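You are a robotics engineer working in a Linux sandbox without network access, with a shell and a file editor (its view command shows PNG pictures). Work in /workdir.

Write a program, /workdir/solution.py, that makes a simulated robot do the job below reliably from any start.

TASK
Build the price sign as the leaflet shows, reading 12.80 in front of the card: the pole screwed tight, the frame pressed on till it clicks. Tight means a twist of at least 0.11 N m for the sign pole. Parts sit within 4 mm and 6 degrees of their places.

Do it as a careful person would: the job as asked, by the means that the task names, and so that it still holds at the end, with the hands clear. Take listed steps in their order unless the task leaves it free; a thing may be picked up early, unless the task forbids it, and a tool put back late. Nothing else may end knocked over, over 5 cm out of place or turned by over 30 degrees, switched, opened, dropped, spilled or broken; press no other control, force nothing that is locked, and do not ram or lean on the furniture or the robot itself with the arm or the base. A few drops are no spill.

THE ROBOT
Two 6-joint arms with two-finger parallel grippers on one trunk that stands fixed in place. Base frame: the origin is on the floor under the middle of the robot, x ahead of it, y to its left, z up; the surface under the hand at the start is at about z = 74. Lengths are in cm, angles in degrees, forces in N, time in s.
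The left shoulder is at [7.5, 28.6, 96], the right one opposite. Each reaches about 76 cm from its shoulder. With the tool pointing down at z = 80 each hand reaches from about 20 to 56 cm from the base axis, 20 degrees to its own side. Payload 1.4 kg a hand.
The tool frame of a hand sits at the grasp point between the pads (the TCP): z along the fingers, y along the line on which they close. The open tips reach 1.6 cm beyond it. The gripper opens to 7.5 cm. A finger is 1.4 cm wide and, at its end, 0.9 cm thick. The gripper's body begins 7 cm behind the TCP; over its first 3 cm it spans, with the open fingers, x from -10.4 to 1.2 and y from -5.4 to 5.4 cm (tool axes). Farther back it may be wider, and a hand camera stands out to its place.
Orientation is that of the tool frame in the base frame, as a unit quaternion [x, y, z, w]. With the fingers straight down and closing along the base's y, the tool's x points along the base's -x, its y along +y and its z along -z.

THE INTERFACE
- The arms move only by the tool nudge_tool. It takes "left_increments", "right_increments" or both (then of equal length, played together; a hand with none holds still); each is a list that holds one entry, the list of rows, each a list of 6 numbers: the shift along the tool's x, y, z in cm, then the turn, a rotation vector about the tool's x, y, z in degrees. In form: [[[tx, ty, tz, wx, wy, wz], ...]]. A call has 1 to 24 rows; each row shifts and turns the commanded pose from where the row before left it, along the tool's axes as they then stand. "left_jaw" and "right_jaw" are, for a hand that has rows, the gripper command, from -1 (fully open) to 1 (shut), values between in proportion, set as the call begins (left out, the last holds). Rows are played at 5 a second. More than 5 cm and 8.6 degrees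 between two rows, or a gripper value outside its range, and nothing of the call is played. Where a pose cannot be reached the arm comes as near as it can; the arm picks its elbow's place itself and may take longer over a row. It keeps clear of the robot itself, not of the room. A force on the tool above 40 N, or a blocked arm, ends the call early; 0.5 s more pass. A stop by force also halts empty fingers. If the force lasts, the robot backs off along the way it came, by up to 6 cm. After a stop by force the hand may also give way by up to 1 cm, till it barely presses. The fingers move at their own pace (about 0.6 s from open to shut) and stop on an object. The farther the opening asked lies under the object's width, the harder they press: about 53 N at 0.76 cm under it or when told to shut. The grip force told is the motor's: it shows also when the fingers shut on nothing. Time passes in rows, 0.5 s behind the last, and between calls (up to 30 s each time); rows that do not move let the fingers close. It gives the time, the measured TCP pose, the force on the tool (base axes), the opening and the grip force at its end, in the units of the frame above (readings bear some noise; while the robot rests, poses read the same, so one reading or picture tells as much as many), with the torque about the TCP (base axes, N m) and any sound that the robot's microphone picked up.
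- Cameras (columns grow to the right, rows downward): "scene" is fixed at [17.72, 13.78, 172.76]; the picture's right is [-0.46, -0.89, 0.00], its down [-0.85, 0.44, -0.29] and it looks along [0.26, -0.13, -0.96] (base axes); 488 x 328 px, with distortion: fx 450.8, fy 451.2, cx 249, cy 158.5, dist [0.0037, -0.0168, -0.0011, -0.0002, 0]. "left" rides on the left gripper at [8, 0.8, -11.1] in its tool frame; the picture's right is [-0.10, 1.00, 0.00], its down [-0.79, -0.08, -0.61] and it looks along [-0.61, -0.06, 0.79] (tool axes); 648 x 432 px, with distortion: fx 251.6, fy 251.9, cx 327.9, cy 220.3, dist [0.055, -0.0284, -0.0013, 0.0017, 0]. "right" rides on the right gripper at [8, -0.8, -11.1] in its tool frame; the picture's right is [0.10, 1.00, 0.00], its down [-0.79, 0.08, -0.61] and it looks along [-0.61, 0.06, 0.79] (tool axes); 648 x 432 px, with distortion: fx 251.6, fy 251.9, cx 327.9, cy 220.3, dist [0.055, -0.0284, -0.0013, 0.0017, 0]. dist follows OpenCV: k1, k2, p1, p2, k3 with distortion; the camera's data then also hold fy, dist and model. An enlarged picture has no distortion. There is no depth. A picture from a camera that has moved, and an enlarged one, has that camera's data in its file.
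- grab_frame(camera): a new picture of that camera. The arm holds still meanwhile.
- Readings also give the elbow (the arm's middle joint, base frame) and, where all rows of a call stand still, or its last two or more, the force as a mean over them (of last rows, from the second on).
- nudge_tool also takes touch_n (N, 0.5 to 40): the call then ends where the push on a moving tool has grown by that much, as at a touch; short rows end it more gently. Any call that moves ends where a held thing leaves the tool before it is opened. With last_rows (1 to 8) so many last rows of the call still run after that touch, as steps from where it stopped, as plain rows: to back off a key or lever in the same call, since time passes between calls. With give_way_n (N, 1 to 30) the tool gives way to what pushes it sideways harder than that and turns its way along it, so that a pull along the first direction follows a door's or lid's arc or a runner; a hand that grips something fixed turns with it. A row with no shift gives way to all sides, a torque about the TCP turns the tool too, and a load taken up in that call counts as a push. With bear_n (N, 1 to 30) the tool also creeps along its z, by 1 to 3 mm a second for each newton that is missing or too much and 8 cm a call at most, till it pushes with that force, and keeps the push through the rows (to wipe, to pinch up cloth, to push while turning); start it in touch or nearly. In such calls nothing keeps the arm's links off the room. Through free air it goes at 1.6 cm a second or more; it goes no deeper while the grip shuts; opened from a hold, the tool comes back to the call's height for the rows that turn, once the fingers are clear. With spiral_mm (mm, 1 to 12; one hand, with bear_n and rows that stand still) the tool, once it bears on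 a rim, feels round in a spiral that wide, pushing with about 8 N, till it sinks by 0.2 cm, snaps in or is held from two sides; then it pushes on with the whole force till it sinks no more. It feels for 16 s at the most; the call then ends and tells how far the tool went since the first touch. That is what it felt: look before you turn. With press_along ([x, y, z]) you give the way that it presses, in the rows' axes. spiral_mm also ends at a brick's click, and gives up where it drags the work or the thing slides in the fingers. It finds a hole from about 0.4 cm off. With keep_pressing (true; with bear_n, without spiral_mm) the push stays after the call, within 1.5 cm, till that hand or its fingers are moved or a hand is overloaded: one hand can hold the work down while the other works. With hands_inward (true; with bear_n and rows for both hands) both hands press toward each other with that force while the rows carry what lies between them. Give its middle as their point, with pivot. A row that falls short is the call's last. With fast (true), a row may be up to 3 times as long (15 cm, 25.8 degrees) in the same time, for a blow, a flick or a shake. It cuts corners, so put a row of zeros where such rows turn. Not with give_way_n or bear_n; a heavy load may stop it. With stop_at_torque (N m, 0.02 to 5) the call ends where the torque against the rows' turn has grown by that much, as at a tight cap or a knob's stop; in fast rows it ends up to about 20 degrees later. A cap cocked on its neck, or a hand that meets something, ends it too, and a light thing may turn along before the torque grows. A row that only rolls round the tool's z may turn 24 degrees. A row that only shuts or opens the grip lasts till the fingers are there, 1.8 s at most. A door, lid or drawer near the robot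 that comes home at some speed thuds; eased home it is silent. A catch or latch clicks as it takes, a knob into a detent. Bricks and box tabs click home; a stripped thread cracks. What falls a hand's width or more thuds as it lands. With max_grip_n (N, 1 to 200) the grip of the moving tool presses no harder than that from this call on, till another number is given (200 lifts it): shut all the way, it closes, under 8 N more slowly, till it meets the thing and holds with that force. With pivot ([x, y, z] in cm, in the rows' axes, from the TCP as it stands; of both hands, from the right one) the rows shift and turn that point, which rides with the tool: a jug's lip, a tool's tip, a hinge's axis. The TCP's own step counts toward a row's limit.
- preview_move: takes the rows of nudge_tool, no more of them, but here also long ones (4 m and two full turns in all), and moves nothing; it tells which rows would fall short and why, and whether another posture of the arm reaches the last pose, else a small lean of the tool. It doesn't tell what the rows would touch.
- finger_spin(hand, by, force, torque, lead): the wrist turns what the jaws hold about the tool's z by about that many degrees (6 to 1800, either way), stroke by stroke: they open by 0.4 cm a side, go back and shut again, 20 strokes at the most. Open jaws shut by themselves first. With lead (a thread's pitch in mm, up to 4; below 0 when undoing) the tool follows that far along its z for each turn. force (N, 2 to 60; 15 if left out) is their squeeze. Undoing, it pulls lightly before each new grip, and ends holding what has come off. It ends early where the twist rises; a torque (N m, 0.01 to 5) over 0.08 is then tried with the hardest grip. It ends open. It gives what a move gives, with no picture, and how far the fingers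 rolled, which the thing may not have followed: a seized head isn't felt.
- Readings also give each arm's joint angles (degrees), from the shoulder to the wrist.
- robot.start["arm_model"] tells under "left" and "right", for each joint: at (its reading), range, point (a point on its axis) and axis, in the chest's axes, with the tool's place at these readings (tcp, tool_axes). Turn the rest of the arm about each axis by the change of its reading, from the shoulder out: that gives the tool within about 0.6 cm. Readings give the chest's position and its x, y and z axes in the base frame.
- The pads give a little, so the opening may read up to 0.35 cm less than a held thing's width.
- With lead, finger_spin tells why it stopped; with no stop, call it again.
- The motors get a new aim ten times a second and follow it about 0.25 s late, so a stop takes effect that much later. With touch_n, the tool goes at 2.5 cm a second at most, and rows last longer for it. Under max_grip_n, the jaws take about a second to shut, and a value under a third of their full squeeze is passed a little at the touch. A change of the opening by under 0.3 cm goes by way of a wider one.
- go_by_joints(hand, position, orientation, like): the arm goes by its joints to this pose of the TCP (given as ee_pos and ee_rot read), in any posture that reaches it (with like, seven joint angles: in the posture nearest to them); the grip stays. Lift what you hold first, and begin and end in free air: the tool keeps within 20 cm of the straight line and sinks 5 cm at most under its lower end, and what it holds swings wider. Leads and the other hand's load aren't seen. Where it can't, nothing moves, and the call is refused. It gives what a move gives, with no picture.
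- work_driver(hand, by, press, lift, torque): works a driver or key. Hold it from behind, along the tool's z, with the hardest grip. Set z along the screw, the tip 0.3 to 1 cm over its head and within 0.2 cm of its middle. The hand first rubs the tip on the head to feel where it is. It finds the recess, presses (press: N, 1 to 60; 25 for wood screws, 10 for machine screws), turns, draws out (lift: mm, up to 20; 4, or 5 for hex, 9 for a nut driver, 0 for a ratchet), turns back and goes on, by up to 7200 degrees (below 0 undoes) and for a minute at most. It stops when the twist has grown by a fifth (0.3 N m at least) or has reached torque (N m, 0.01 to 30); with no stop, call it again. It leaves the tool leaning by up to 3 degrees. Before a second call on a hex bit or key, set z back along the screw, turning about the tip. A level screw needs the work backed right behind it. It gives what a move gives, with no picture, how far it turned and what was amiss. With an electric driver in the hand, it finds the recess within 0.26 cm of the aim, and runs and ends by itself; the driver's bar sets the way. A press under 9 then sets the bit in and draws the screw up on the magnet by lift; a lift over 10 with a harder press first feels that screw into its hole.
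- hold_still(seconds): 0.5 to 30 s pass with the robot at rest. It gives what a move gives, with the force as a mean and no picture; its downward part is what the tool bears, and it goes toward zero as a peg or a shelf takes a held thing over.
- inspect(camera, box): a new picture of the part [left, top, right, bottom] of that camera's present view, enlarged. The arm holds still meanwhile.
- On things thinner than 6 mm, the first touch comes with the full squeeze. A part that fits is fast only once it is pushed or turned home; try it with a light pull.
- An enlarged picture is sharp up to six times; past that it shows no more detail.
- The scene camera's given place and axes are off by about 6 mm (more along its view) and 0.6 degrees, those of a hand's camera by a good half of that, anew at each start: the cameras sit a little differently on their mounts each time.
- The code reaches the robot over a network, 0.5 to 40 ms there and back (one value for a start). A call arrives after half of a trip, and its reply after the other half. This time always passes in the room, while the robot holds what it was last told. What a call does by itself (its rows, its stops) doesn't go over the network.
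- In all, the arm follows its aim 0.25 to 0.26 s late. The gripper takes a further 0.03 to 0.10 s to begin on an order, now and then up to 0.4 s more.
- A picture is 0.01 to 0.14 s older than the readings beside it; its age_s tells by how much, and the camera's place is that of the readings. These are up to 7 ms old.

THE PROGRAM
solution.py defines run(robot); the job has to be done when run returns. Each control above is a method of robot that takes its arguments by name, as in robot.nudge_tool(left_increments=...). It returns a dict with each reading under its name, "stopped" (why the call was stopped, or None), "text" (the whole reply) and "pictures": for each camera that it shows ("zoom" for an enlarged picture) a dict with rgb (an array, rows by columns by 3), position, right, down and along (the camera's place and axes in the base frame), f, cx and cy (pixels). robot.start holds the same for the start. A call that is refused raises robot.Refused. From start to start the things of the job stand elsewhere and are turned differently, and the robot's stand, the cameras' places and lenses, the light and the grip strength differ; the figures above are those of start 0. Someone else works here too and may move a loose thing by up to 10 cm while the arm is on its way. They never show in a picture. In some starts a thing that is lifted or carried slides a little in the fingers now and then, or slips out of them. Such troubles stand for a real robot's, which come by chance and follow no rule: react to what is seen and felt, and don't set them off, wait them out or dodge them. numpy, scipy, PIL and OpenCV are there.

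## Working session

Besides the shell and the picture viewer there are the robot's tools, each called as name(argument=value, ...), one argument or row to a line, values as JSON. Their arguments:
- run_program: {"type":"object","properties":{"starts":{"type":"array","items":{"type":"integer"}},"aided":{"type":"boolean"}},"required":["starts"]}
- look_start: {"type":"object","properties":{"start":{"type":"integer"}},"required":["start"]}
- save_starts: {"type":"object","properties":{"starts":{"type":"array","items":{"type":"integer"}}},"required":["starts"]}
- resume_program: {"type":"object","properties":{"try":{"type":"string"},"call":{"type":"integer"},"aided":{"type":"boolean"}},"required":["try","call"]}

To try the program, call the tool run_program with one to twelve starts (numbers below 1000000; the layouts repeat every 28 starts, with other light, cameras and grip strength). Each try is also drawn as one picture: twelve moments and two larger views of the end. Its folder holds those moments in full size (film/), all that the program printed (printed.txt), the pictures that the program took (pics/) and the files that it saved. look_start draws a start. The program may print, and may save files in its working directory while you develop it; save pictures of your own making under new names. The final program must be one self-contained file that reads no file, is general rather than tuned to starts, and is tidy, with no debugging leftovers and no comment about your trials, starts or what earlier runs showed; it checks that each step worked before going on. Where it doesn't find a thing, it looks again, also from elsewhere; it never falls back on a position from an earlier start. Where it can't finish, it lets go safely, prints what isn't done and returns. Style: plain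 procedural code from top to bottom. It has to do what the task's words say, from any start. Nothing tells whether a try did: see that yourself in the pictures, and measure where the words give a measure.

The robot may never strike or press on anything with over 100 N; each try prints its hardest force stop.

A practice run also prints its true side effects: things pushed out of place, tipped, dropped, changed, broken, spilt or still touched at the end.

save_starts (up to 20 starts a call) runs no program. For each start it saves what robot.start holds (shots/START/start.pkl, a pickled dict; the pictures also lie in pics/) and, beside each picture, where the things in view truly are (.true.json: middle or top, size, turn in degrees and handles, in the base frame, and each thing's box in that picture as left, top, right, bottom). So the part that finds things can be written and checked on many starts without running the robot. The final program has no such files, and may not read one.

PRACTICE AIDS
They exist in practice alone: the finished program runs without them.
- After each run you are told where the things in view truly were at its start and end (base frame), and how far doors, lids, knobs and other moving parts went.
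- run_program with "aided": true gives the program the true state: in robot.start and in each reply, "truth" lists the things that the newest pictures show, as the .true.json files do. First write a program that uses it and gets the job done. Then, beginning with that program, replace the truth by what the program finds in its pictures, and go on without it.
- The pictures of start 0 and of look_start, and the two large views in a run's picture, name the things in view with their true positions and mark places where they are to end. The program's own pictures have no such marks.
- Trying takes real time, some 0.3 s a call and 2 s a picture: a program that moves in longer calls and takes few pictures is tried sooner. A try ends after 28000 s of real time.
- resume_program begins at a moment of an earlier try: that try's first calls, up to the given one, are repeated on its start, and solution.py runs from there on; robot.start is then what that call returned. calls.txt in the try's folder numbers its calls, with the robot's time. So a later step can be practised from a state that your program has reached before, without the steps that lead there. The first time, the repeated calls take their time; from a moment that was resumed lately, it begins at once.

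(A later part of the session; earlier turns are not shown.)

View /workdir/dev/m_scene_0.png

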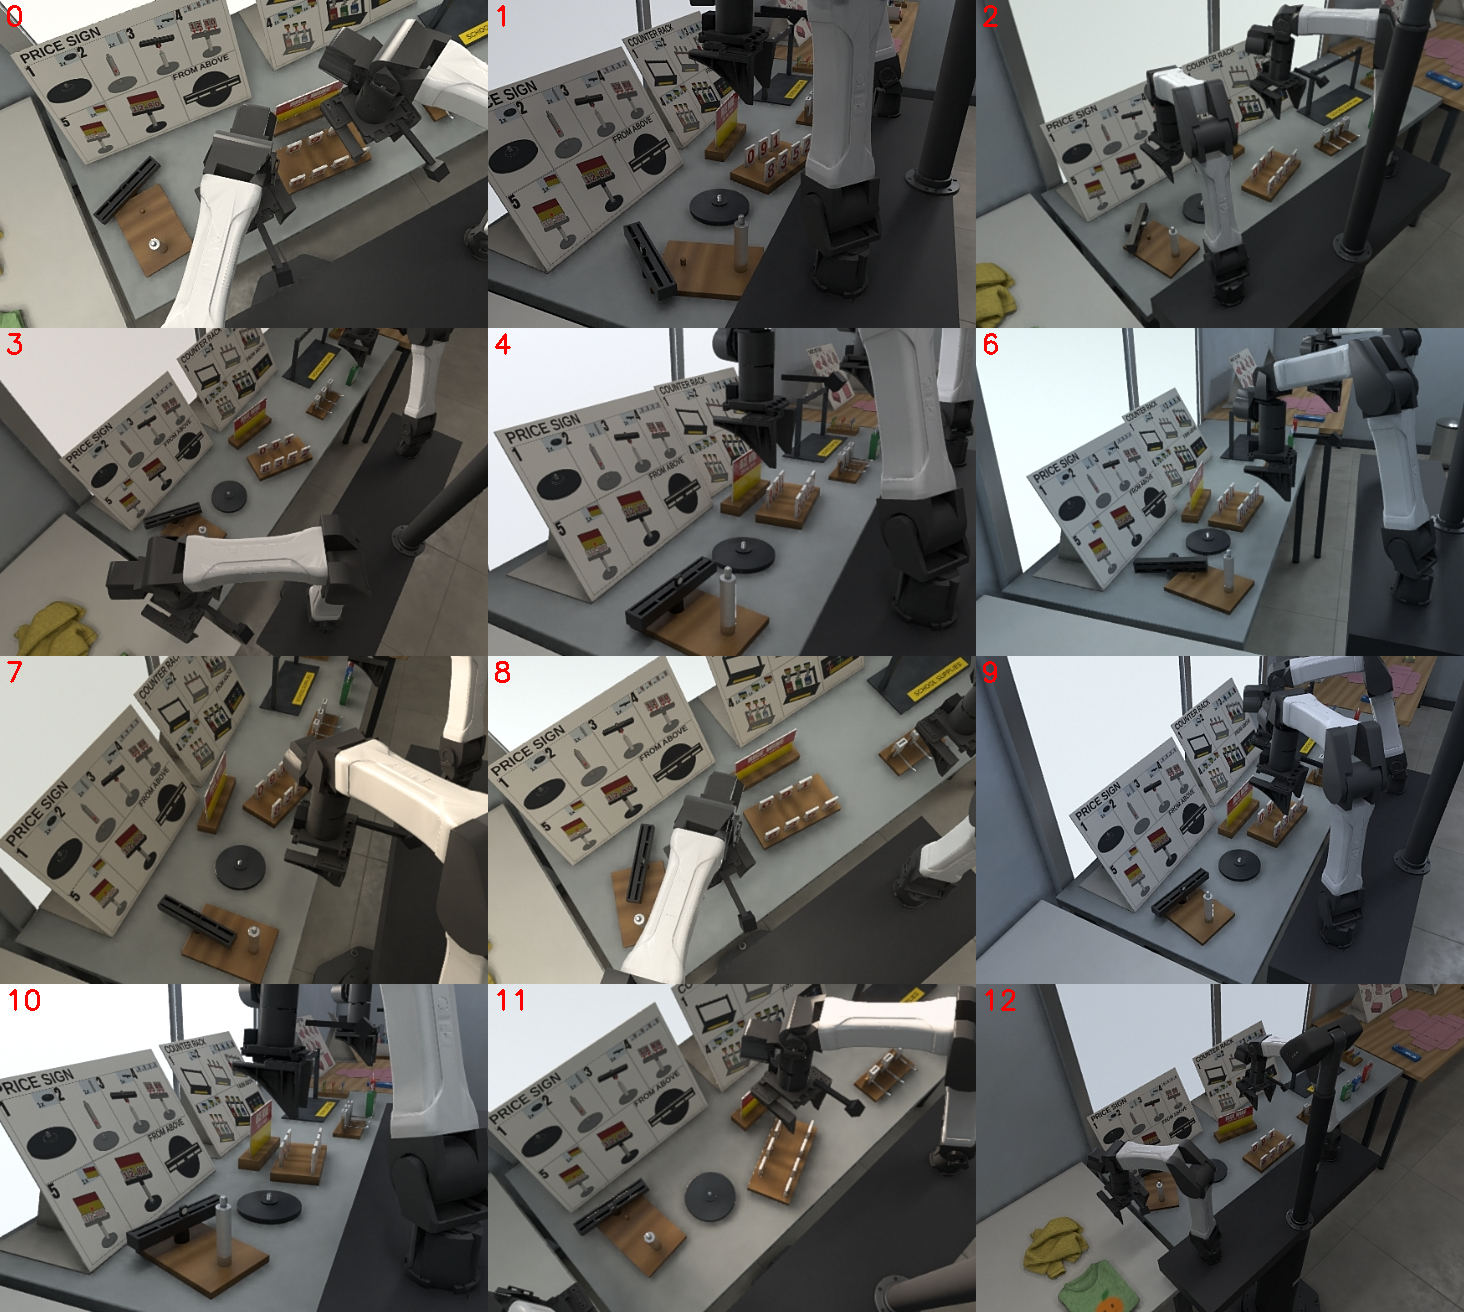

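View /workdir/dev/m_scene_1.png

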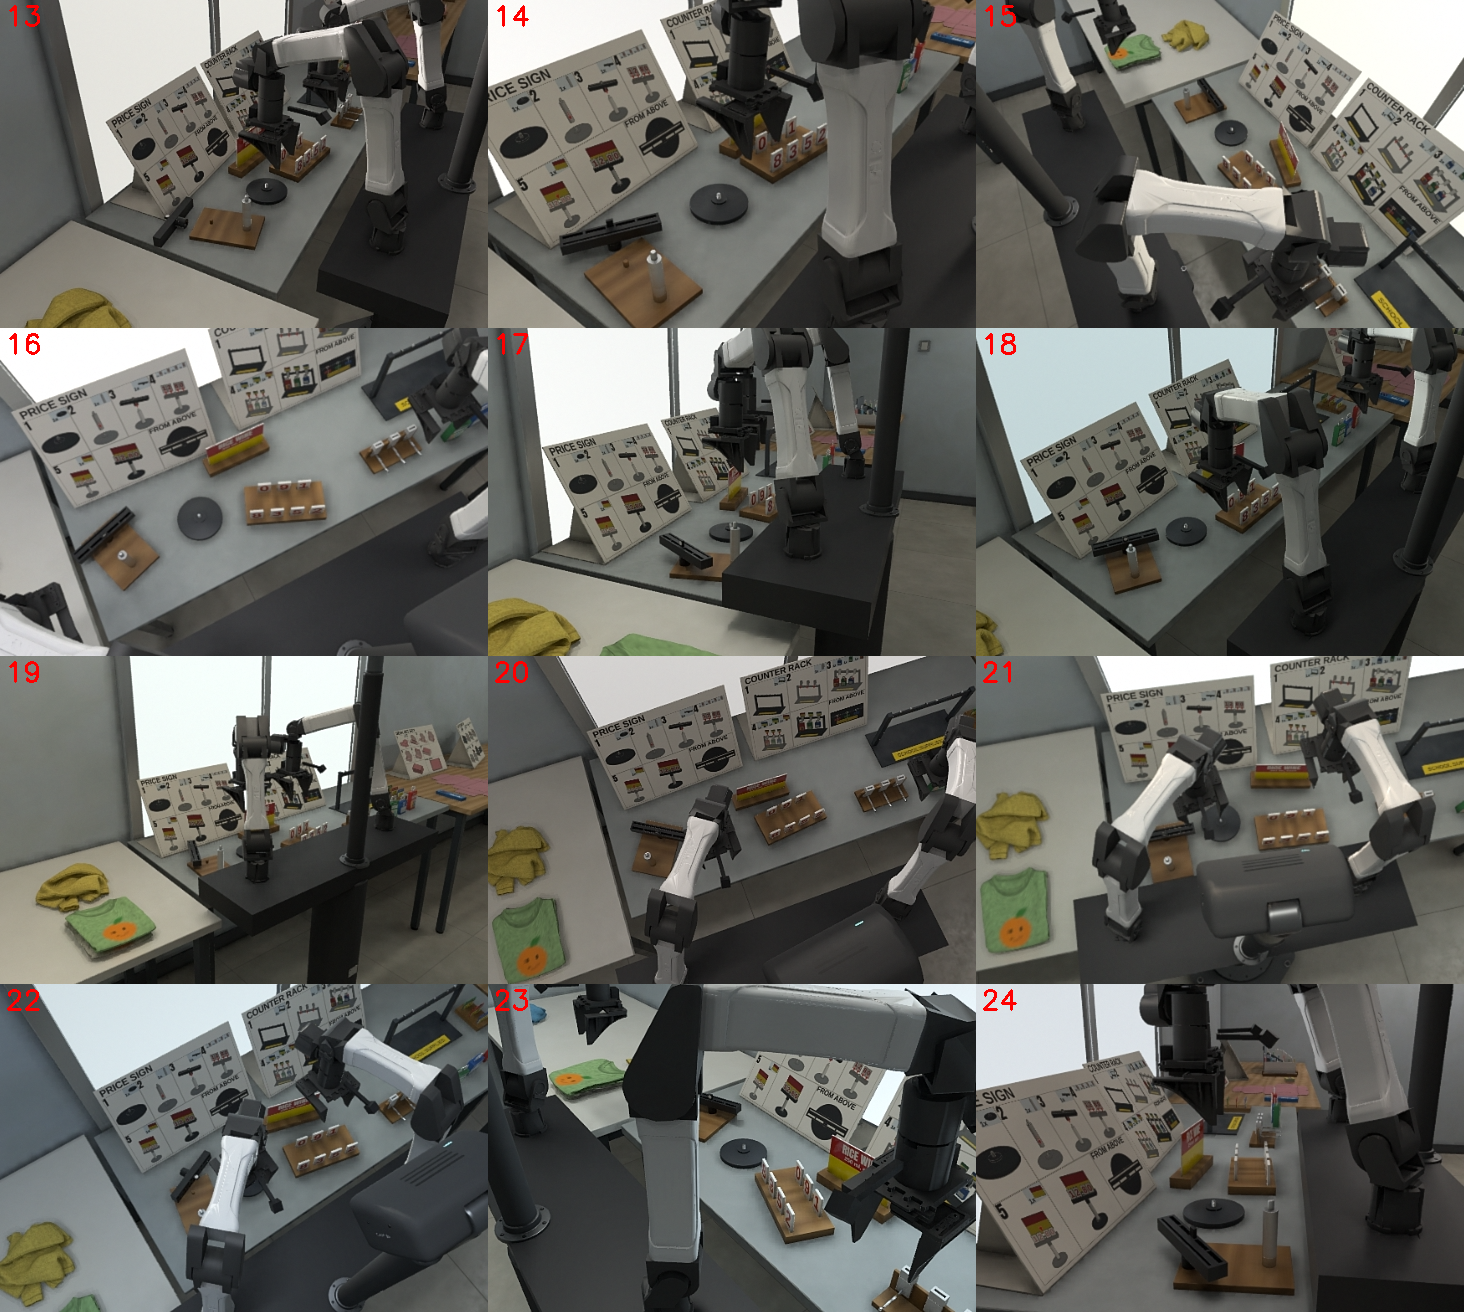

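```bash
cd /workdir && cat > solution.py <<'E'
import numpy as np, cv2
def run(robot):
    boxes=[[10,0,130,80],[100,0,230,87],[40,70,160,150],[120,45,260,138],[85,145,205,225],[100,200,220,280],[260,70,380,150],[260,125,380,205]]
    for i,b in enumerate(boxes):
        r=robot.inspect(camera='scene',box=b)
        p=r['pictures']['zoom']
        print({k:(v.shape if k=='rgb' else v) for k,v in p.items()})
    print(r['text'])
    for b in [[280,170,400,250],[400,130,520,210],[395,190,515,270],[100,160,270,260]]:
        r=robot.inspect(camera='left',box=b)
        p=r['pictures']['zoom']
        print({k:(v.shape if k=='rgb' else v) for k,v in p.items()})
    print([m for m in dir(robot) if not m.startswith('_')])
E
python3 - <<'E'
import json,glob
for s in sorted(int(x.split('/')[1]) for x in glob.glob('shots/*/start.pkl')):
    th={}
    for c in ['scene','left','right']:
        for t in json.load(open(f'shots/{s}/pics/000_{c}.true.json'))['things']: th[t['name']]=t
    t=th['number frame']; t.pop('box',None); print(s,t, th.get('peg board',{}).get('centre'),th.get('peg board',{}).get('yaw'))
E
```

```text
0 {'name': 'number frame', 'centre': [50.5, 27.6, 77.0], 'size': [17.6, 3.0, 6.1], 'yaw': 111.0, 'tilt': 0, 'foot_top_z': [74.0, 80.1]} [40.7, 26.6, 75.2] -87.0
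1 {'name': 'number frame', 'centre': [36.2, 27.2, 77.0], 'size': [17.6, 3.0, 6.1], 'yaw': 140.0, 'tilt': 0, 'foot_top_z': [74.0, 80.1]} [27.1, 23.0, 75.2] -75.0
2 {'name': 'number frame', 'centre': [43.3, 29.9, 76.6], 'size': [17.6, 3.0, 6.1], 'yaw': 135.0, 'tilt': 80, 'foot_top_z': [73.6, 79.6]} [34.2, 28.4, 75.2] -78.0
3 {'name': 'number frame', 'centre': [57.0, 27.4, 78.2], 'size': [17.6, 3.0, 6.1], 'yaw': -127.0, 'tilt': 0, 'foot_top_z': [75.2, 81.3]} None None
4 {'name': 'number frame', 'centre': [39.8, 30.8, 78.2], 'size': [17.6, 3.0, 6.1], 'yaw': -96.0, 'tilt': 0, 'foot_top_z': [75.2, 81.3]} [35.3, 31.3, 75.2] -96.0
6 {'name': 'number frame', 'centre': [57.4, 20.4, 76.4], 'size': [17.6, 3.0, 6.1], 'yaw': -170.0, 'tilt': 88, 'foot_top_z': [73.9, 78.9]} [46.7, 23.6, 75.2] -103.0
7 {'name': 'number frame', 'centre': [51.2, 17.9, 78.2], 'size': [17.6, 3.0, 6.1], 'yaw': -10.0, 'tilt': 0, 'foot_top_z': [75.2, 81.3]} [43.7, 18.3, 75.2] -92.0
8 {'name': 'number frame', 'centre': [45.3, 10.6, 78.2], 'size': [17.6, 3.0, 6.1], 'yaw': -43.0, 'tilt': 0, 'foot_top_z': [75.2, 81.3]} [38.5, 15.0, 75.2] -112.0
9 {'name': 'number frame', 'centre': [45.6, 29.4, 78.2], 'size': [17.6, 3.0, 6.1], 'yaw': -104.0, 'tilt': 0, 'foot_top_z': [75.2, 81.3]} None None
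10 {'name': 'number frame', 'centre': [42.0, 17.5, 78.2], 'size': [17.6, 3.0, 6.1], 'yaw': -112.0, 'tilt': 0, 'foot_top_z': [75.2, 81.3]} [37.9, 19.2, 75.2] -112.0
11 {'name': 'number frame', 'centre': [50.3, 28.7, 78.2], 'size': [17.6, 3.0, 6.1], 'yaw': -96.0, 'tilt': 0, 'foot_top_z': [75.2, 81.3]} [42.6, 27.4, 75.2] -85.0
12 {'name': 'number frame', 'centre': [53.3, 14.5, 77.0], 'size': [17.6, 3.0, 6.1], 'yaw': 80.0, 'tilt': 0, 'foot_top_z': [74.0, 80.1]} [44.5, 21.3, 75.2] -123.0
13 {'name': 'number frame', 'centre': [58.0, 34.2, 75.5], 'size': [17.6, 3.0, 6.1], 'yaw': -84.0, 'tilt': 90, 'foot_top_z': [74.0, 77.0]} [45.1, 29.4, 75.2] -76.0
14 {'name': 'number frame', 'centre': [51.2, 31.0, 77.0], 'size': [17.6, 3.0, 6.1], 'yaw': 57.0, 'tilt': 0, 'foot_top_z': [74.0, 80.1]} [40.6, 34.1, 75.2] -98.0
15 {'name': 'number frame', 'centre': [54.3, 28.4, 78.2], 'size': [17.6, 3.0, 6.1], 'yaw': -92.0, 'tilt': 0, 'foot_top_z': [75.2, 81.3]} [49.8, 28.6, 75.2] -92.0
16 {'name': 'number frame', 'centre': [48.9, 38.9, 78.2], 'size': [17.6, 3.0, 6.1], 'yaw': -71.0, 'tilt': 0, 'foot_top_z': [75.2, 81.3]} [44.6, 37.5, 75.2] -71.0
17 {'name': 'number frame', 'centre': [34.5, 23.7, 78.2], 'size': [17.6, 3.0, 6.1], 'yaw': 151.0, 'tilt': 0, 'foot_top_z': [75.2, 81.3]} [28.6, 21.1, 75.2] -76.0
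18 {'name': 'number frame', 'centre': [59.5, 32.1, 78.2], 'size': [17.6, 3.0, 6.1], 'yaw': -119.0, 'tilt': 0, 'foot_top_z': [75.2, 81.3]} None None
19 {'name': 'number frame', 'centre': [45.7, 26.1, 77.0], 'size': [17.6, 3.0, 6.1], 'yaw': -26.0, 'tilt': 0, 'foot_top_z': [74.0, 80.1]} [35.3, 25.0, 75.2] -95.0
20 {'name': 'number frame', 'centre': [52.1, 22.0, 78.2], 'size': [17.6, 3.0, 6.1], 'yaw': -122.0, 'tilt': 0, 'foot_top_z': [75.2, 81.3]} [48.3, 24.4, 75.2] -122.0
21 {'name': 'number frame', 'centre': [31.7, 17.4, 78.2], 'size': [17.6, 3.0, 6.1], 'yaw': -90.0, 'tilt': 0, 'foot_top_z': [75.2, 81.3]} [27.2, 17.4, 75.2] -90.0
22 {'name': 'number frame', 'centre': [47.5, 14.4, 76.5], 'size': [17.6, 3.0, 6.1], 'yaw': 115.0, 'tilt': 81, 'foot_top_z': [73.6, 79.4]} [38.4, 17.3, 75.2] -100.0
23 {'name': 'number frame', 'centre': [53.3, 26.3, 78.2], 'size': [17.6, 3.0, 6.1], 'yaw': -69.0, 'tilt': 0, 'foot_top_z': [75.2, 81.3]} [49.1, 24.7, 75.2] -69.0
24 {'name': 'number frame', 'centre': [33.6, 25.8, 78.2], 'size': [17.6, 3.0, 6.1], 'yaw': -52.0, 'tilt': 0, 'foot_top_z': [75.2, 81.3]} [26.8, 24.2, 75.2] -88.0
25 {'name': 'number frame', 'centre': [49.3, 21.7, 75.5], 'size': [17.6, 3.0, 6.1], 'yaw': -101.0, 'tilt': 90, 'foot_top_z': [74.0, 77.0]} [34.8, 23.6, 75.2] -96.0
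26 {'name': 'number frame', 'centre': [59.9, 14.0, 78.2], 'size': [17.6, 3.0, 6.1], 'yaw': -88.0, 'tilt': 0, 'foot_top_z': [75.2, 81.3]} None None
27 {'name': 'number frame', 'centre': [53.6, 26.7, 78.2], 'size': [17.6, 3.0, 6.1], 'yaw': 29.0, 'tilt': 0, 'foot_top_z': [75.2, 81.3]} [50.5, 30.7, 75.2] -121.0
33 {'name': 'number frame', 'centre': [32.2, 22.7, 78.2], 'size': [17.6, 3.0, 6.1], 'yaw': -125.0, 'tilt': 0, 'foot_top_z': [75.2, 81.3]} [28.5, 25.3, 75.2] -125.0
```

run_program(
  starts=[0],
)

```text
start 0: the program ran to its end; ended at 0 s after 12 calls; force stops 0; side effects: none; picture: runs/004_start0/film.png
truly, at the start (base frame, cm): number one tile middle [40.9, -19.6, 77.6], turned -94.0 degrees; number two tile middle [33.6, -21.7, 77.6], turned -94.0 degrees; number eight tile middle [34.7, -6.1, 77.6], turned -94.0 degrees; number zero tile middle [41.7, -9.3, 77.6], turned -94.0 degrees; rice wine card middle [48.8, -16.7, 80.5], turned -94.0 degrees; sign pole middle [35.7, 26.3, 80.4], turned -87.0 degrees; number frame middle [50.5, 27.6, 77.0], turned 111.0 degrees; number five tile middle [33.9, -16.5, 77.6], turned -94.0 degrees; number three tile middle [34.3, -11.3, 77.6], turned -94.0 degrees; number nine tile middle [41.3, -14.4, 77.6], turned -94.0 degrees; tile holder middle [37.7, -14.2, 75.0], turned -94.0 degrees; sign foot middle [43.1, 5.5, 75.6], turned -90.0 degrees; card holder middle [48.9, -16.7, 75.2], turned -94.0 degrees; peg board middle [40.7, 26.6, 75.2], turned -87.0 degrees; display hook middle [34.4, -45.1, 78.7], turned -90.0 degrees; display hook middle [34.4, -50.5, 78.7], turned -90.0 degrees
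truly, at the end (base frame, cm): number one tile middle [40.9, -19.6, 77.6], turned -94.0 degrees; number two tile middle [33.6, -21.7, 77.6], turned -94.0 degrees; number eight tile middle [34.7, -6.1, 77.6], turned -94.0 degrees; number zero tile middle [41.7, -9.3, 77.6], turned -94.0 degrees; rice wine card middle [48.8, -16.7, 80.5], turned -94.0 degrees; sign pole middle [35.7, 26.3, 80.4], turned -87.0 degrees; number frame middle [50.5, 27.6, 77.0], turned 111.0 degrees; number five tile middle [33.9, -16.5, 77.6], turned -94.0 degrees; number three tile middle [34.3, -11.3, 77.6], turned -94.0 degrees; number nine tile middle [41.3, -14.4, 77.6], turned -94.0 degrees; tile holder middle [37.7, -14.2, 75.0], turned -94.0 degrees; sign foot middle [43.1, 5.5, 75.6], turned -90.0 degrees; card holder middle [48.9, -16.7, 75.2], turned -94.0 degrees; peg board middle [40.7, 26.6, 75.2], turned -87.0 degrees; display hook middle [34.4, -45.1, 78.7], turned -90.0 degrees; display hook middle [34.4, -50.5, 78.7], turned -90.0 degrees
ong': array([ 0.2589, -0.1334, -0.9566]), 'f': 1832.7, 'cx': 849.4, 'cy': 360.2, 'age_s': 0.049, 'rgb': (327, 488, 3)}
{'position': array([ 17.72,  13.78, 172.76]), 'right': array([-0.4578, -0.889 ,  0.    ]), 'down': array([-0.8505,  0.438 , -0.2913]), 'along': array([ 0.2589, -0.1334, -0.9566]), 'f': 1572.9, 'cx': 449.7, 'cy': 396.8, 'age_s': 0.046, 'rgb': (327, 488, 3)}
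{'position': array([ 17.72,  13.78, 172.76]), 'right': array([-0.4578, -0.889 ,  0.    ]), 'down': array([-0.8505,  0.438 , -0.2913]), 'along': array([ 0.2589, -0.1334, -0.9566]), 'f': 1834.0, 'cx': 666.9, 'cy': 55.8, 'age_s': 0.032, 'rgb': (327, 488, 3)}
{'position': array([ 17.72,  13.78, 172.76]), 'right': array([-0.4578, -0.889 ,  0.    ]), 'down': array([-0.8505,  0.438 , -0.2913]), 'along': array([ 0.2589, -0.1334, -0.9566]), 'f': 1832.7, 'cx': 605.9, 'cy': -167.8, 'age_s': 0.029, 'rgb': (327, 488, 3)}
{'position': array([ 17.72,  13.78, 172.76]), 'right': array([-0.4578, -0.889 ,  0.    ]), 'down': array([-0.8505,  0.438 , -0.2913]), 'along': array([ 0.2589, -0.1334, -0.9566]), 'f': 1832.7, 'cx': -44.6, 'cy': 360.4, 'age_s': 0.049, 'rgb': (327, 488, 3)}
{'position': array([ 17.72,  13.78, 172.76]), 'right': array([-0.4578, -0.889 ,  0.    ]), 'down': array([-0.8505,  0.438 , -0.2913]), 'along': array([ 0.2589, -0.1334, -0.9566]), 'f': 1832.7, 'cx': -44.6, 'cy': 137.2, 'age_s': 0.045, 'rgb': (327, 488, 3)}
4.07 times; it has an f, cx and cy of its own
{'position': array([ 18.28,   8.11, 111.72]), 'right': array([ 0.0983,  0.9951, -0.0102]), 'down': array([ 0.7857, -0.0713,  0.6146]), 'along': array([ 0.6108, -0.0684, -0.7888]), 'f': 1363.2, 'cx': 259.3, 'cy': 273.5, 'age_s': 0.029, 'rgb': (436, 648, 3)}
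{'position': array([ 18.28,   8.11, 111.72]), 'right': array([ 0.0983,  0.9951, -0.0102]), 'down': array([ 0.7857, -0.0713,  0.6146]), 'along': array([ 0.6108, -0.0684, -0.7888]), 'f': 1386.9, 'cx': -388.3, 'cy': 490.4, 'age_s': 0.036, 'rgb': (436, 648, 3)}
{'position': array([ 18.28,   8.11, 111.72]), 'right': array([ 0.0983,  0.9951, -0.0102]), 'down': array([ 0.7857, -0.0713,  0.6146]), 'along': array([ 0.6108, -0.0684, -0.7888]), 'f': 1381.2, 'cx': -360.2, 'cy': 164.9, 'age_s': 0.032, 'rgb': (436, 648, 3)}
{'position': array([ 18.28,   8.11, 111.72]), 'right': array([ 0.0983,  0.9951, -0.0102]), 'down': array([ 0.7857, -0.0713,  0.6146]), 'along': array([ 0.6108, -0.0684, -0.7888]), 'f': 985.1, 'cx': 873.5, 'cy': 257.7, 'age_s': 0.039, 'rgb': (436, 648, 3)}
['Refused', 'start']
```

```bash
cd /workdir && ls runs/004_start0 runs/004_start0/pics && cat > dev/mo.py <<'E'
import sys,cv2,numpy as np
out=sys.argv[1]; cols=int(sys.argv[2]); W=int(sys.argv[3]); fs=sys.argv[4:]
ims=[]
for f in fs:
    im=cv2.imread(f); H=int(W*2/3)
    im=cv2.resize(im,(W,H),interpolation=cv2.INTER_AREA if im.shape[1]>W else cv2.INTER_CUBIC)
    cv2.putText(im,'/'.join([f.split('/')[1] if f.startswith('runs') else '',f.split('/')[-1]]),(3,14),0,0.45,(0,0,255),1); ims.append(im)
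while len(ims)%cols: ims.append(np.zeros_like(ims[0]))
cv2.imwrite(out,np.vstack([np.hstack(ims[i:i+cols]) for i in range(0,len(ims),cols)]))
E
python3 dev/mo.py dev/a.png 2 732 $(ls runs/004_start0/pics/*zoom*.png | head -4); python3 dev/mo.py dev/b.png 2 732 $(ls runs/004_start0/pics/*zoom*.png | tail -8| head -6)
```

```text
runs/004_start0:
calls.txt
film
film.png
pics
printed.txt
solution.py

runs/004_start0/pics:
000_left.json
000_left.png
000_right.json
000_right.png
000_scene.json
000_scene.png
001_zoom.json
001_zoom.png
002_zoom.json
002_zoom.png
003_zoom.json
003_zoom.png
004_zoom.json
004_zoom.png
005_zoom.json
005_zoom.png
006_zoom.json
006_zoom.png
007_zoom.json
007_zoom.png
008_zoom.json
008_zoom.png
009_zoom.json
009_zoom.png
010_zoom.json
010_zoom.png
011_zoom.json
011_zoom.png
012_zoom.json
012_zoom.png
```

View /workdir/dev/a.png

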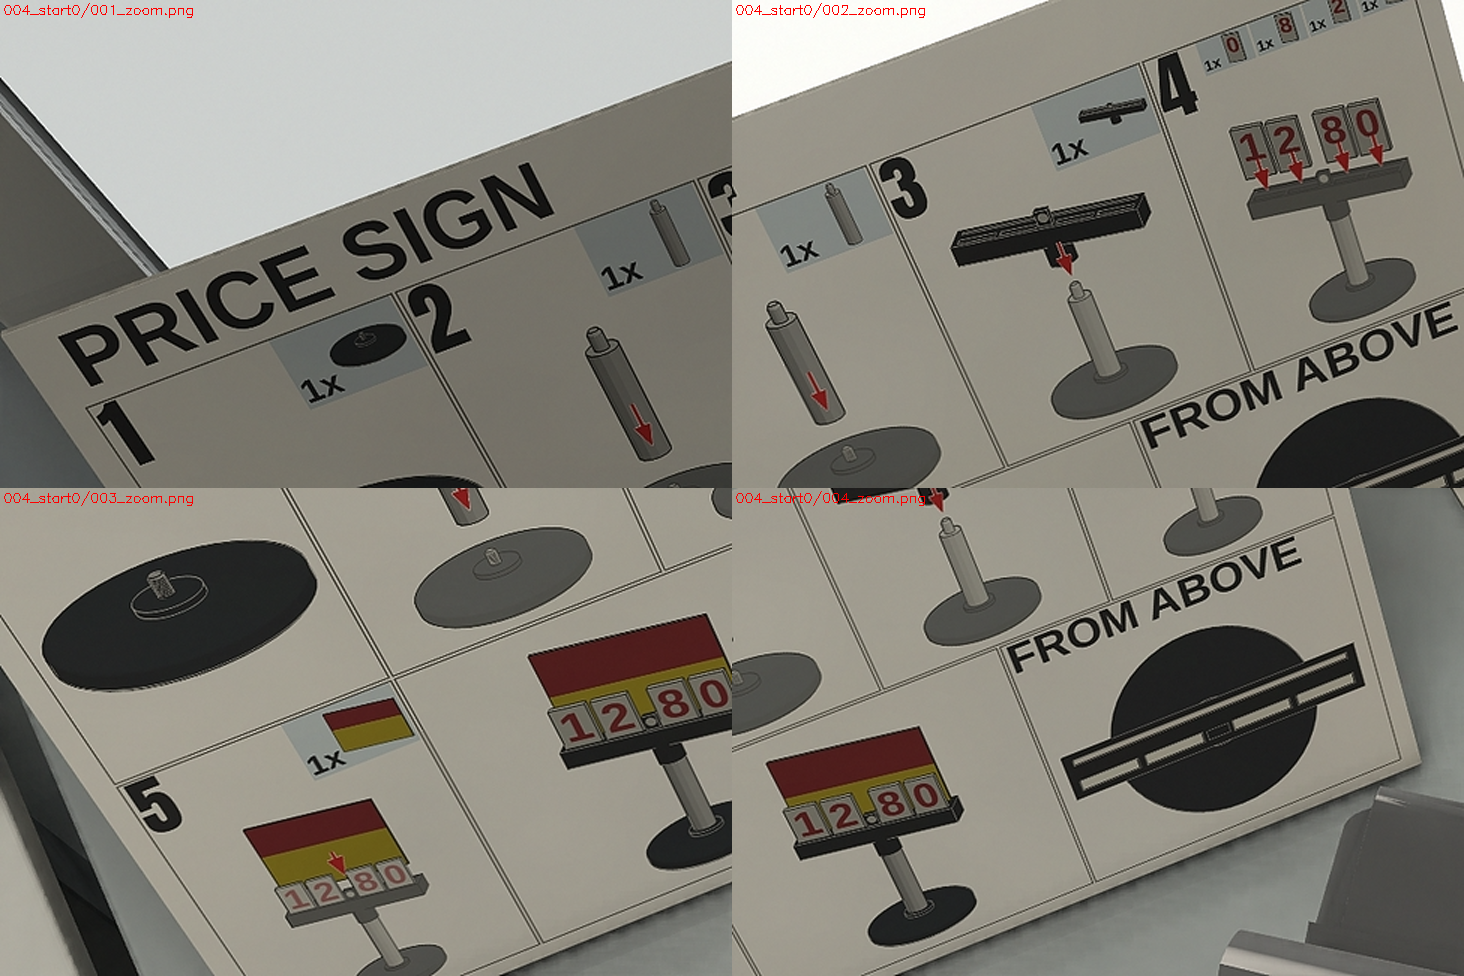

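View /workdir/dev/b.png

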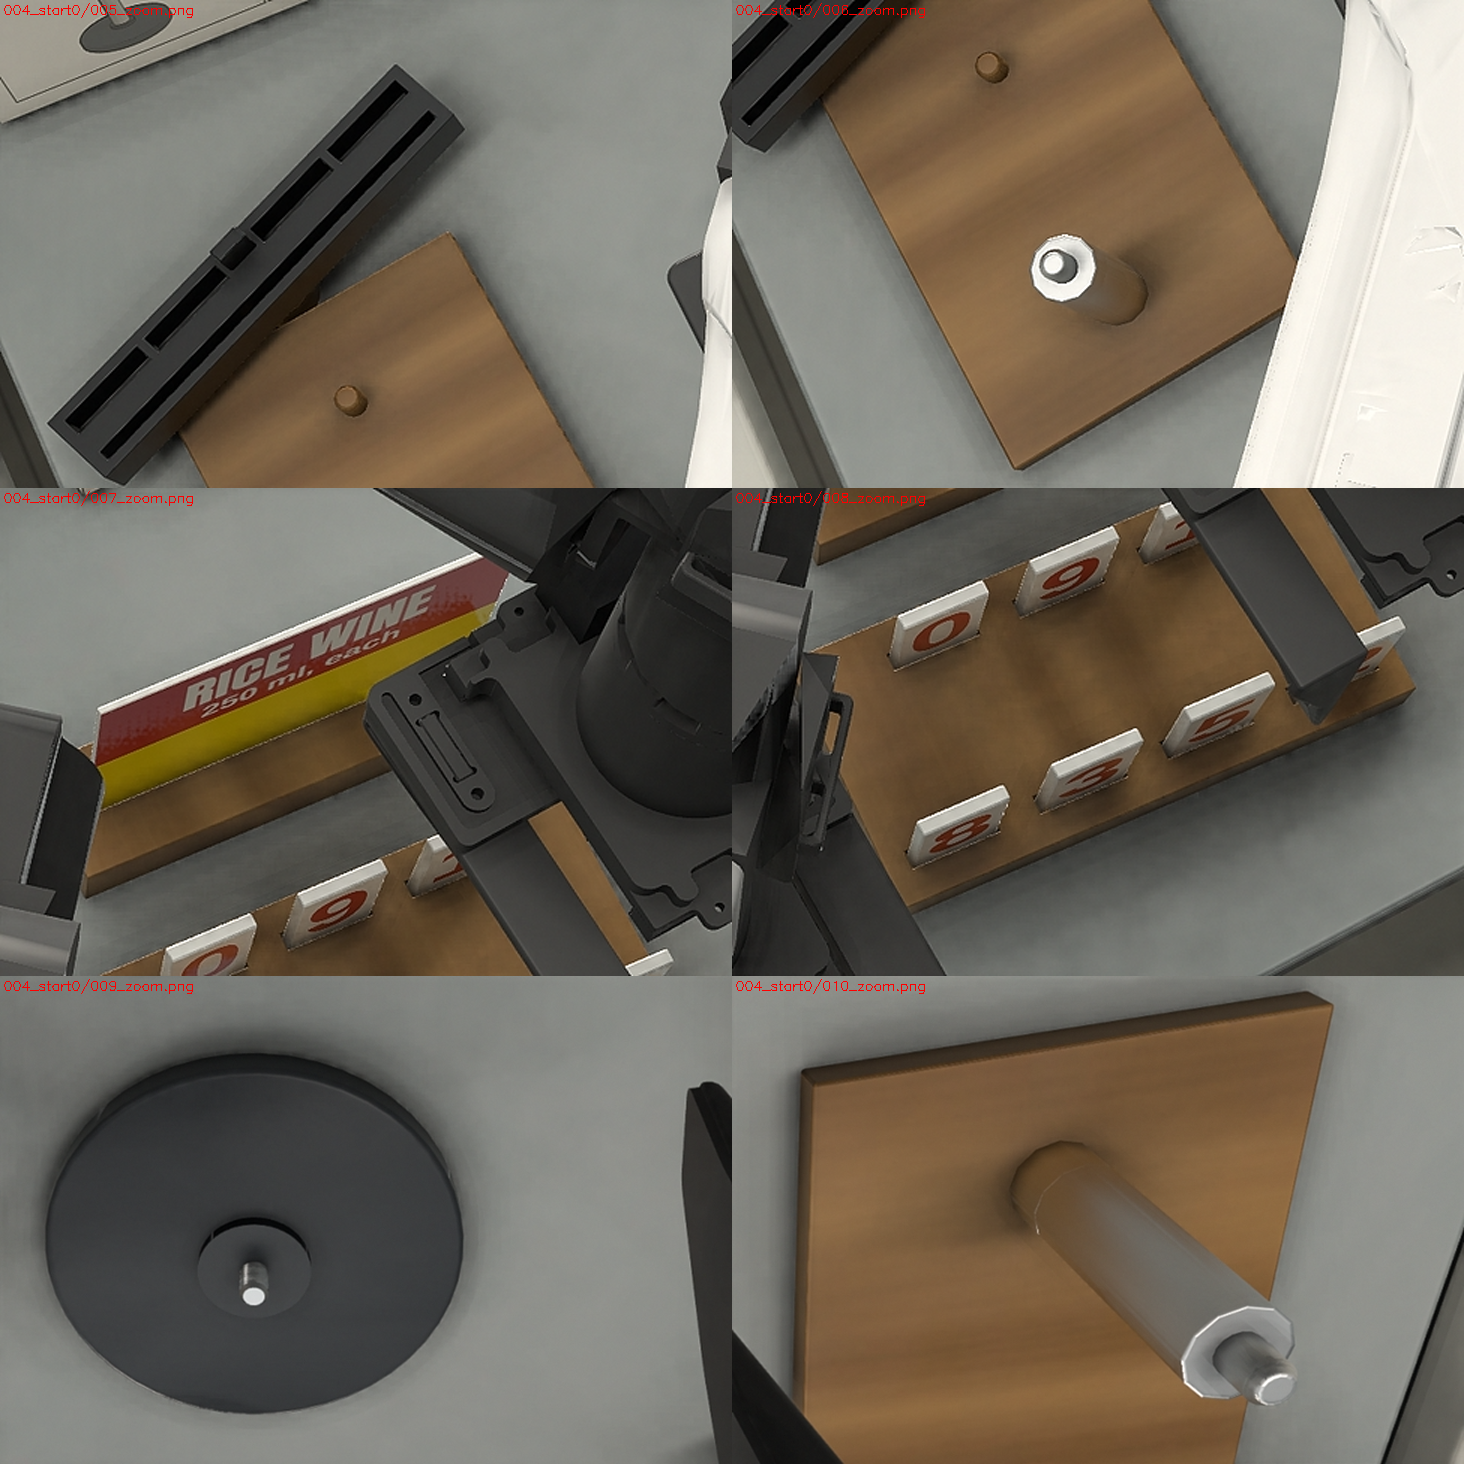

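```bash
cd /workdir && cat > dev/base0.py <<'E'
import numpy as np, cv2, pickle, time
from scipy.spatial.transform import Rotation as Rot
np.set_printoptions(precision=2,suppress=True,linewidth=170)
def pose(r,h):
    T=np.eye(4); T[:3,:3]=Rot.from_quat(r[h+'_ee_rot']).as_matrix(); T[:3,3]=r[h+'_ee_pos']; return T
def mk(p,yaw=0,pitch=0,side=0):
    T=np.eye(4); T[:3,3]=p
    T[:3,:3]=(Rot.from_euler('z',yaw,degrees=True)*Rot.from_euler('x',side,degrees=True)*Rot.from_euler('y',-pitch,degrees=True)).as_matrix()@np.diag([-1.,1,-1]); return T
def diff(A,B):
    return np.r_[B[:3,3]-A[:3,3],np.degrees(Rot.from_matrix(B[:3,:3]@A[:3,:3].T).as_rotvec())]
LOG=[]
class Arm:
    def __init__(s,robot,h):
        s.robot=robot; s.h=h; s.r=robot.start; s.cmd=pose(s.r,h)
    def rows(s,T,step=3.,turn=6.,n=None):
        d=diff(s.cmd,T); n=n or max(1,int(np.ceil(max(np.linalg.norm(d[:3])/step,np.linalg.norm(d[3:])/turn))))
        out=[]; P=s.cmd
        for i in range(1,n+1):
            Q=np.eye(4); Q[:3,3]=s.cmd[:3,3]+d[:3]*i/n; Q[:3,:3]=Rot.from_rotvec(np.radians(d[3:])*i/n).as_matrix()@s.cmd[:3,:3]
            D=np.linalg.inv(P)@Q; out.append(np.r_[D[:3,3],np.degrees(Rot.from_matrix(D[:3,:3]).as_rotvec())].tolist()); P=Q
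        return out
    def go(s,T,jaw=None,step=3.,turn=6.,n=None,tag='',**kw):
        rows=s.rows(T,step,turn,n)
        for k in range(0,len(rows),24):
            a={s.h+'_increments':[rows[k:k+24]]}
            if jaw is not None: a[s.h+'_jaw']=jaw
            s.r=s.robot.nudge_tool(**a,**kw)
        s.cmd=T.copy(); s.show(tag); return s.r
    def show(s,tag=''):
        r=s.r; h=s.h
        print(tag,h[0],'t%.1f'%r['clock'],'cmd',s.cmd[:3,3],'err',diff(s.cmd,pose(r,h)),'F',r[h+'_force'],'gap',r[h+'_finger_gap'],r[h+'_grip_force'],r['stopped'] or '',list(r.get('pictures',{})) or '')
        LOG.append((tag,h,s.cmd.copy(),{k:v for k,v in r.items() if k!='pictures'}))
    def now(s): return pose(s.r,s.h)
def shift(T,v):
    T=T.copy(); T[:3,3]+=v; return T
def truth(r,name):
    for t in r.get('truth',[]) if isinstance(r.get('truth'),list) else []:
        if t['name']==name: return t
E
cat dev/base0.py > solution.py; cat >> solution.py <<'E'
def run(robot):
    print(type(robot.start.get('truth')), str(robot.start.get('truth'))[:400])
    L=Arm(robot,'left'); R=Arm(robot,'right')
    t0=time.time()
    r=L.go(L.cmd,tag='zero'); print(r['text']); print(list(r))
    L.go(L.cmd,tag='zero')
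    T=mk([40,10,92])
    L.go(T,tag='go')
    for i in range(3): L.go(T,tag='zero')
    for ax in range(3):
        for sg in [1,-1]:
            for i in range(6):
                v=np.zeros(3); v[ax]=0.1*sg
                L.go(shift(L.cmd,v),tag='ax%d'%ax)
    print(time.time()-t0)
    r=robot.hold_still(seconds=2); L.r=r; L.show('hold'); print(r['text'])
    r=robot.preview_move(left_increments=[[[-30,0,0,0,0,0]]]); print(r)
    r=robot.grab_frame(camera='left'); print(r['text'], list(r))
    r=robot.go_by_joints(hand='left',position=[38,12,90],orientation=[0,1,0,0]); L.r=r; L.cmd=mk([38,12,90]); L.show('joints'); print(r['text'])
    L.go(L.cmd,tag='zero')
    pickle.dump(LOG,open('log.pkl','wb'))
E
```

```text
(no output)
```

run_program(
  starts=[0],
  aided=true,
)

```text
start 0: the program ran to its end; ended at 36 s after 47 calls; force stops 0; side effects: none; picture: runs/005_start0/film.png
truly, at the start (base frame, cm): number one tile middle [40.9, -19.6, 77.6], turned -94.0 degrees; number two tile middle [33.6, -21.7, 77.6], turned -94.0 degrees; number eight tile middle [34.7, -6.1, 77.6], turned -94.0 degrees; number zero tile middle [41.7, -9.3, 77.6], turned -94.0 degrees; rice wine card middle [48.8, -16.7, 80.5], turned -94.0 degrees; sign pole middle [35.7, 26.3, 80.4], turned -87.0 degrees; number frame middle [50.5, 27.6, 77.0], turned 111.0 degrees; number five tile middle [33.9, -16.5, 77.6], turned -94.0 degrees; number three tile middle [34.3, -11.3, 77.6], turned -94.0 degrees; number nine tile middle [41.3, -14.4, 77.6], turned -94.0 degrees; tile holder middle [37.7, -14.2, 75.0], turned -94.0 degrees; sign foot middle [43.1, 5.5, 75.6], turned -90.0 degrees; card holder middle [48.9, -16.7, 75.2], turned -94.0 degrees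; peg board middle [40.7, 26.6, 75.2], turned -87.0 degrees; display hook middle [34.4, -45.1, 78.7], turned -90.0 degrees; display hook middle [34.4, -50.5, 78.7], turned -90.0 degrees
truly, at the end (base frame, cm): number one tile middle [40.9, -19.6, 77.6], turned -94.0 degrees; number two tile middle [33.6, -21.7, 77.6], turned -94.0 degrees; number eight tile middle [34.7, -6.1, 77.6], turned -94.0 degrees; number zero tile middle [41.7, -9.3, 77.6], turned -94.0 degrees; rice wine card middle [48.8, -16.7, 80.5], turned -94.0 degrees; sign pole middle [35.7, 26.3, 80.4], turned -87.0 degrees; number frame middle [50.5, 27.6, 77.0], turned 111.0 degrees; sign foot middle [43.1, 5.5, 75.6], turned -90.0 degrees; peg board middle [40.7, 26.6, 75.2], turned -87.0 degrees; number five tile middle [33.9, -16.5, 77.6], turned -94.0 degrees; number three tile middle [34.3, -11.3, 77.6], turned -94.0 degrees; number nine tile middle [41.3, -14.4, 77.6], turned -94.0 degrees; tile holder middle [37.7, -14.2, 75.0], turned -94.0 degrees; leaflet middle [69.5, 12.8, 87.3], turned -94.0 degrees; card holder middle [48.9, -16.7, 75.2], turned -94.0 degrees; display hook middle [34.4, -45.1, 78.7], turned -90.0 degrees
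'tilt': 1, 'foot_top_z': [74.5, 86.5]}, {'name': 'sign pole', 'centre': [35.7, 26.3, 80.4], 'size': [2.2, 2.2, 10.5], 'yaw': -87.0, 'tilt': 0, 'foot_top_z': [75.2, 85.7]}, {'name': 'number frame', 'centre': [50.5, 27.6, 77.0], 'size': [17.6, 3.0, 6.1], 'yaw': 111.0, 'tilt': 0, 'foot_top_z': [74.0, 80.1]}, {'name': 'sign foot', 'centre': [43.1, 5.5, 75.6], 'size': [12.0, 12.0, 3.2], 'yaw': -90.0, 'tilt': 0, 'foot_top_z': [74.0, 77.2]}, {'name': 'peg board', 'centre': [40.7, 26.6, 75.2], 'size': [12.0, 17.0, 2.4], 'yaw': -87.0, 'tilt': 0, 'foot_top_z': [74.0, 76.4]}, {'name': 'number five tile', 'centre': [33.9, -16.5, 77.6], 'size': [3.4, 0.6, 6.2], 'yaw': -94.0, 'tilt': 0, 'foot_top_z': [74.5, 80.7]}, {'name': 'number three tile', 'centre': [34.3, -11.3, 77.6], 'size': [3.4, 0.6, 6.2], 'yaw': -94.0, 'tilt': 0, 'foot_top_z': [74.5, 80.7]}, {'name': 'number nine tile', 'centre': [41.3, -14.4, 77.6], 'size': [3.4, 0.6, 6.2], 'yaw': -94.0, 'tilt': 0, 'foot_top_z': [74.5, 80.7]}, {'name': 'tile holder', 'centre': [37.7, -14.2, 75.0], 'size': [21.0, 10.4, 2.0], 'yaw': -94.0, 'tilt': 0, 'foot_top_z': [74.0, 76.0]}, {'name': 'leaflet', 'centre': [69.5, 12.8, 87.3], 'size': [42.0, 19.3, 26.5], 'yaw': -94.0, 'tilt': 0, 'foot_top_z': [74.0, 100.5]}, {'name': 'card holder', 'centre': [48.9, -16.7, 75.2], 'size': [18.5, 5.0, 2.5], 'yaw': -94.0, 'tilt': 0, 'foot_top_z': [74.0, 76.5]}, {'name': 'display hook', 'centre': [34.4, -45.1, 78.7], 'size': [2.6, 7.8, 5.1], 'yaw': -90.0, 'tilt': 1, 'foot_top_z': [76.1, 81.3]}], 'pictures': {}}
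taken ['stopped', 'text', 'taken', 'truth', 'pictures']
joints l t35.1 cmd [38. 12. 90.] err [-0.02 -0.09 -0.14  0.    0.34  0.  ] F [8.5, -6.0, 1.1] gap 7.48 0.1  
clock: 35.1
left_ee_pos: [37.98, 11.91, 89.86]
left_ee_rot: [0.0, 1.0, 0.0, -0.003]
left_force: [8.5, -6.0, 1.1]
left_wrist_torque: [0.02, 0.12, 0.09]
left_finger_gap: 7.48
left_grip_force: 0.1
left_joint angles: [26.4, 31.9, 0.0, 82.3, 66.2, 89.8, 26.4]
left_elbow: [20.28, 22.86, 118.48]
right_ee_pos: [29.45, -15.84, 101.54]
right_ee_rot: [0.001, 1.0, 0.004, 0.002]
right_force: [-1.0, -1.2, 0.2]
right_wrist_torque: [-0.01, 0.02, 0.01]
right_finger_gap: 7.48
right_grip_force: 0.0
right_joint angles: [26.8, 8.9, 0.0, 86.9, 83.8, 89.7, 26.9]
right_elbow: [11.33, -27.22, 121.8]
chest position: [-0.0, -0.0, 95.99]
chest axes: [[1.0, 0.0, 0.0], [0.0, 1.0, 0.0], [0.0, 0.0, 1.0]]
zero l t35.9 cmd [38. 12. 90.] err [-0.1  -0.07 -0.17  0.11  0.46  0.11] F [2.6, -1.5, 0.5] gap 7.48 0.1
```

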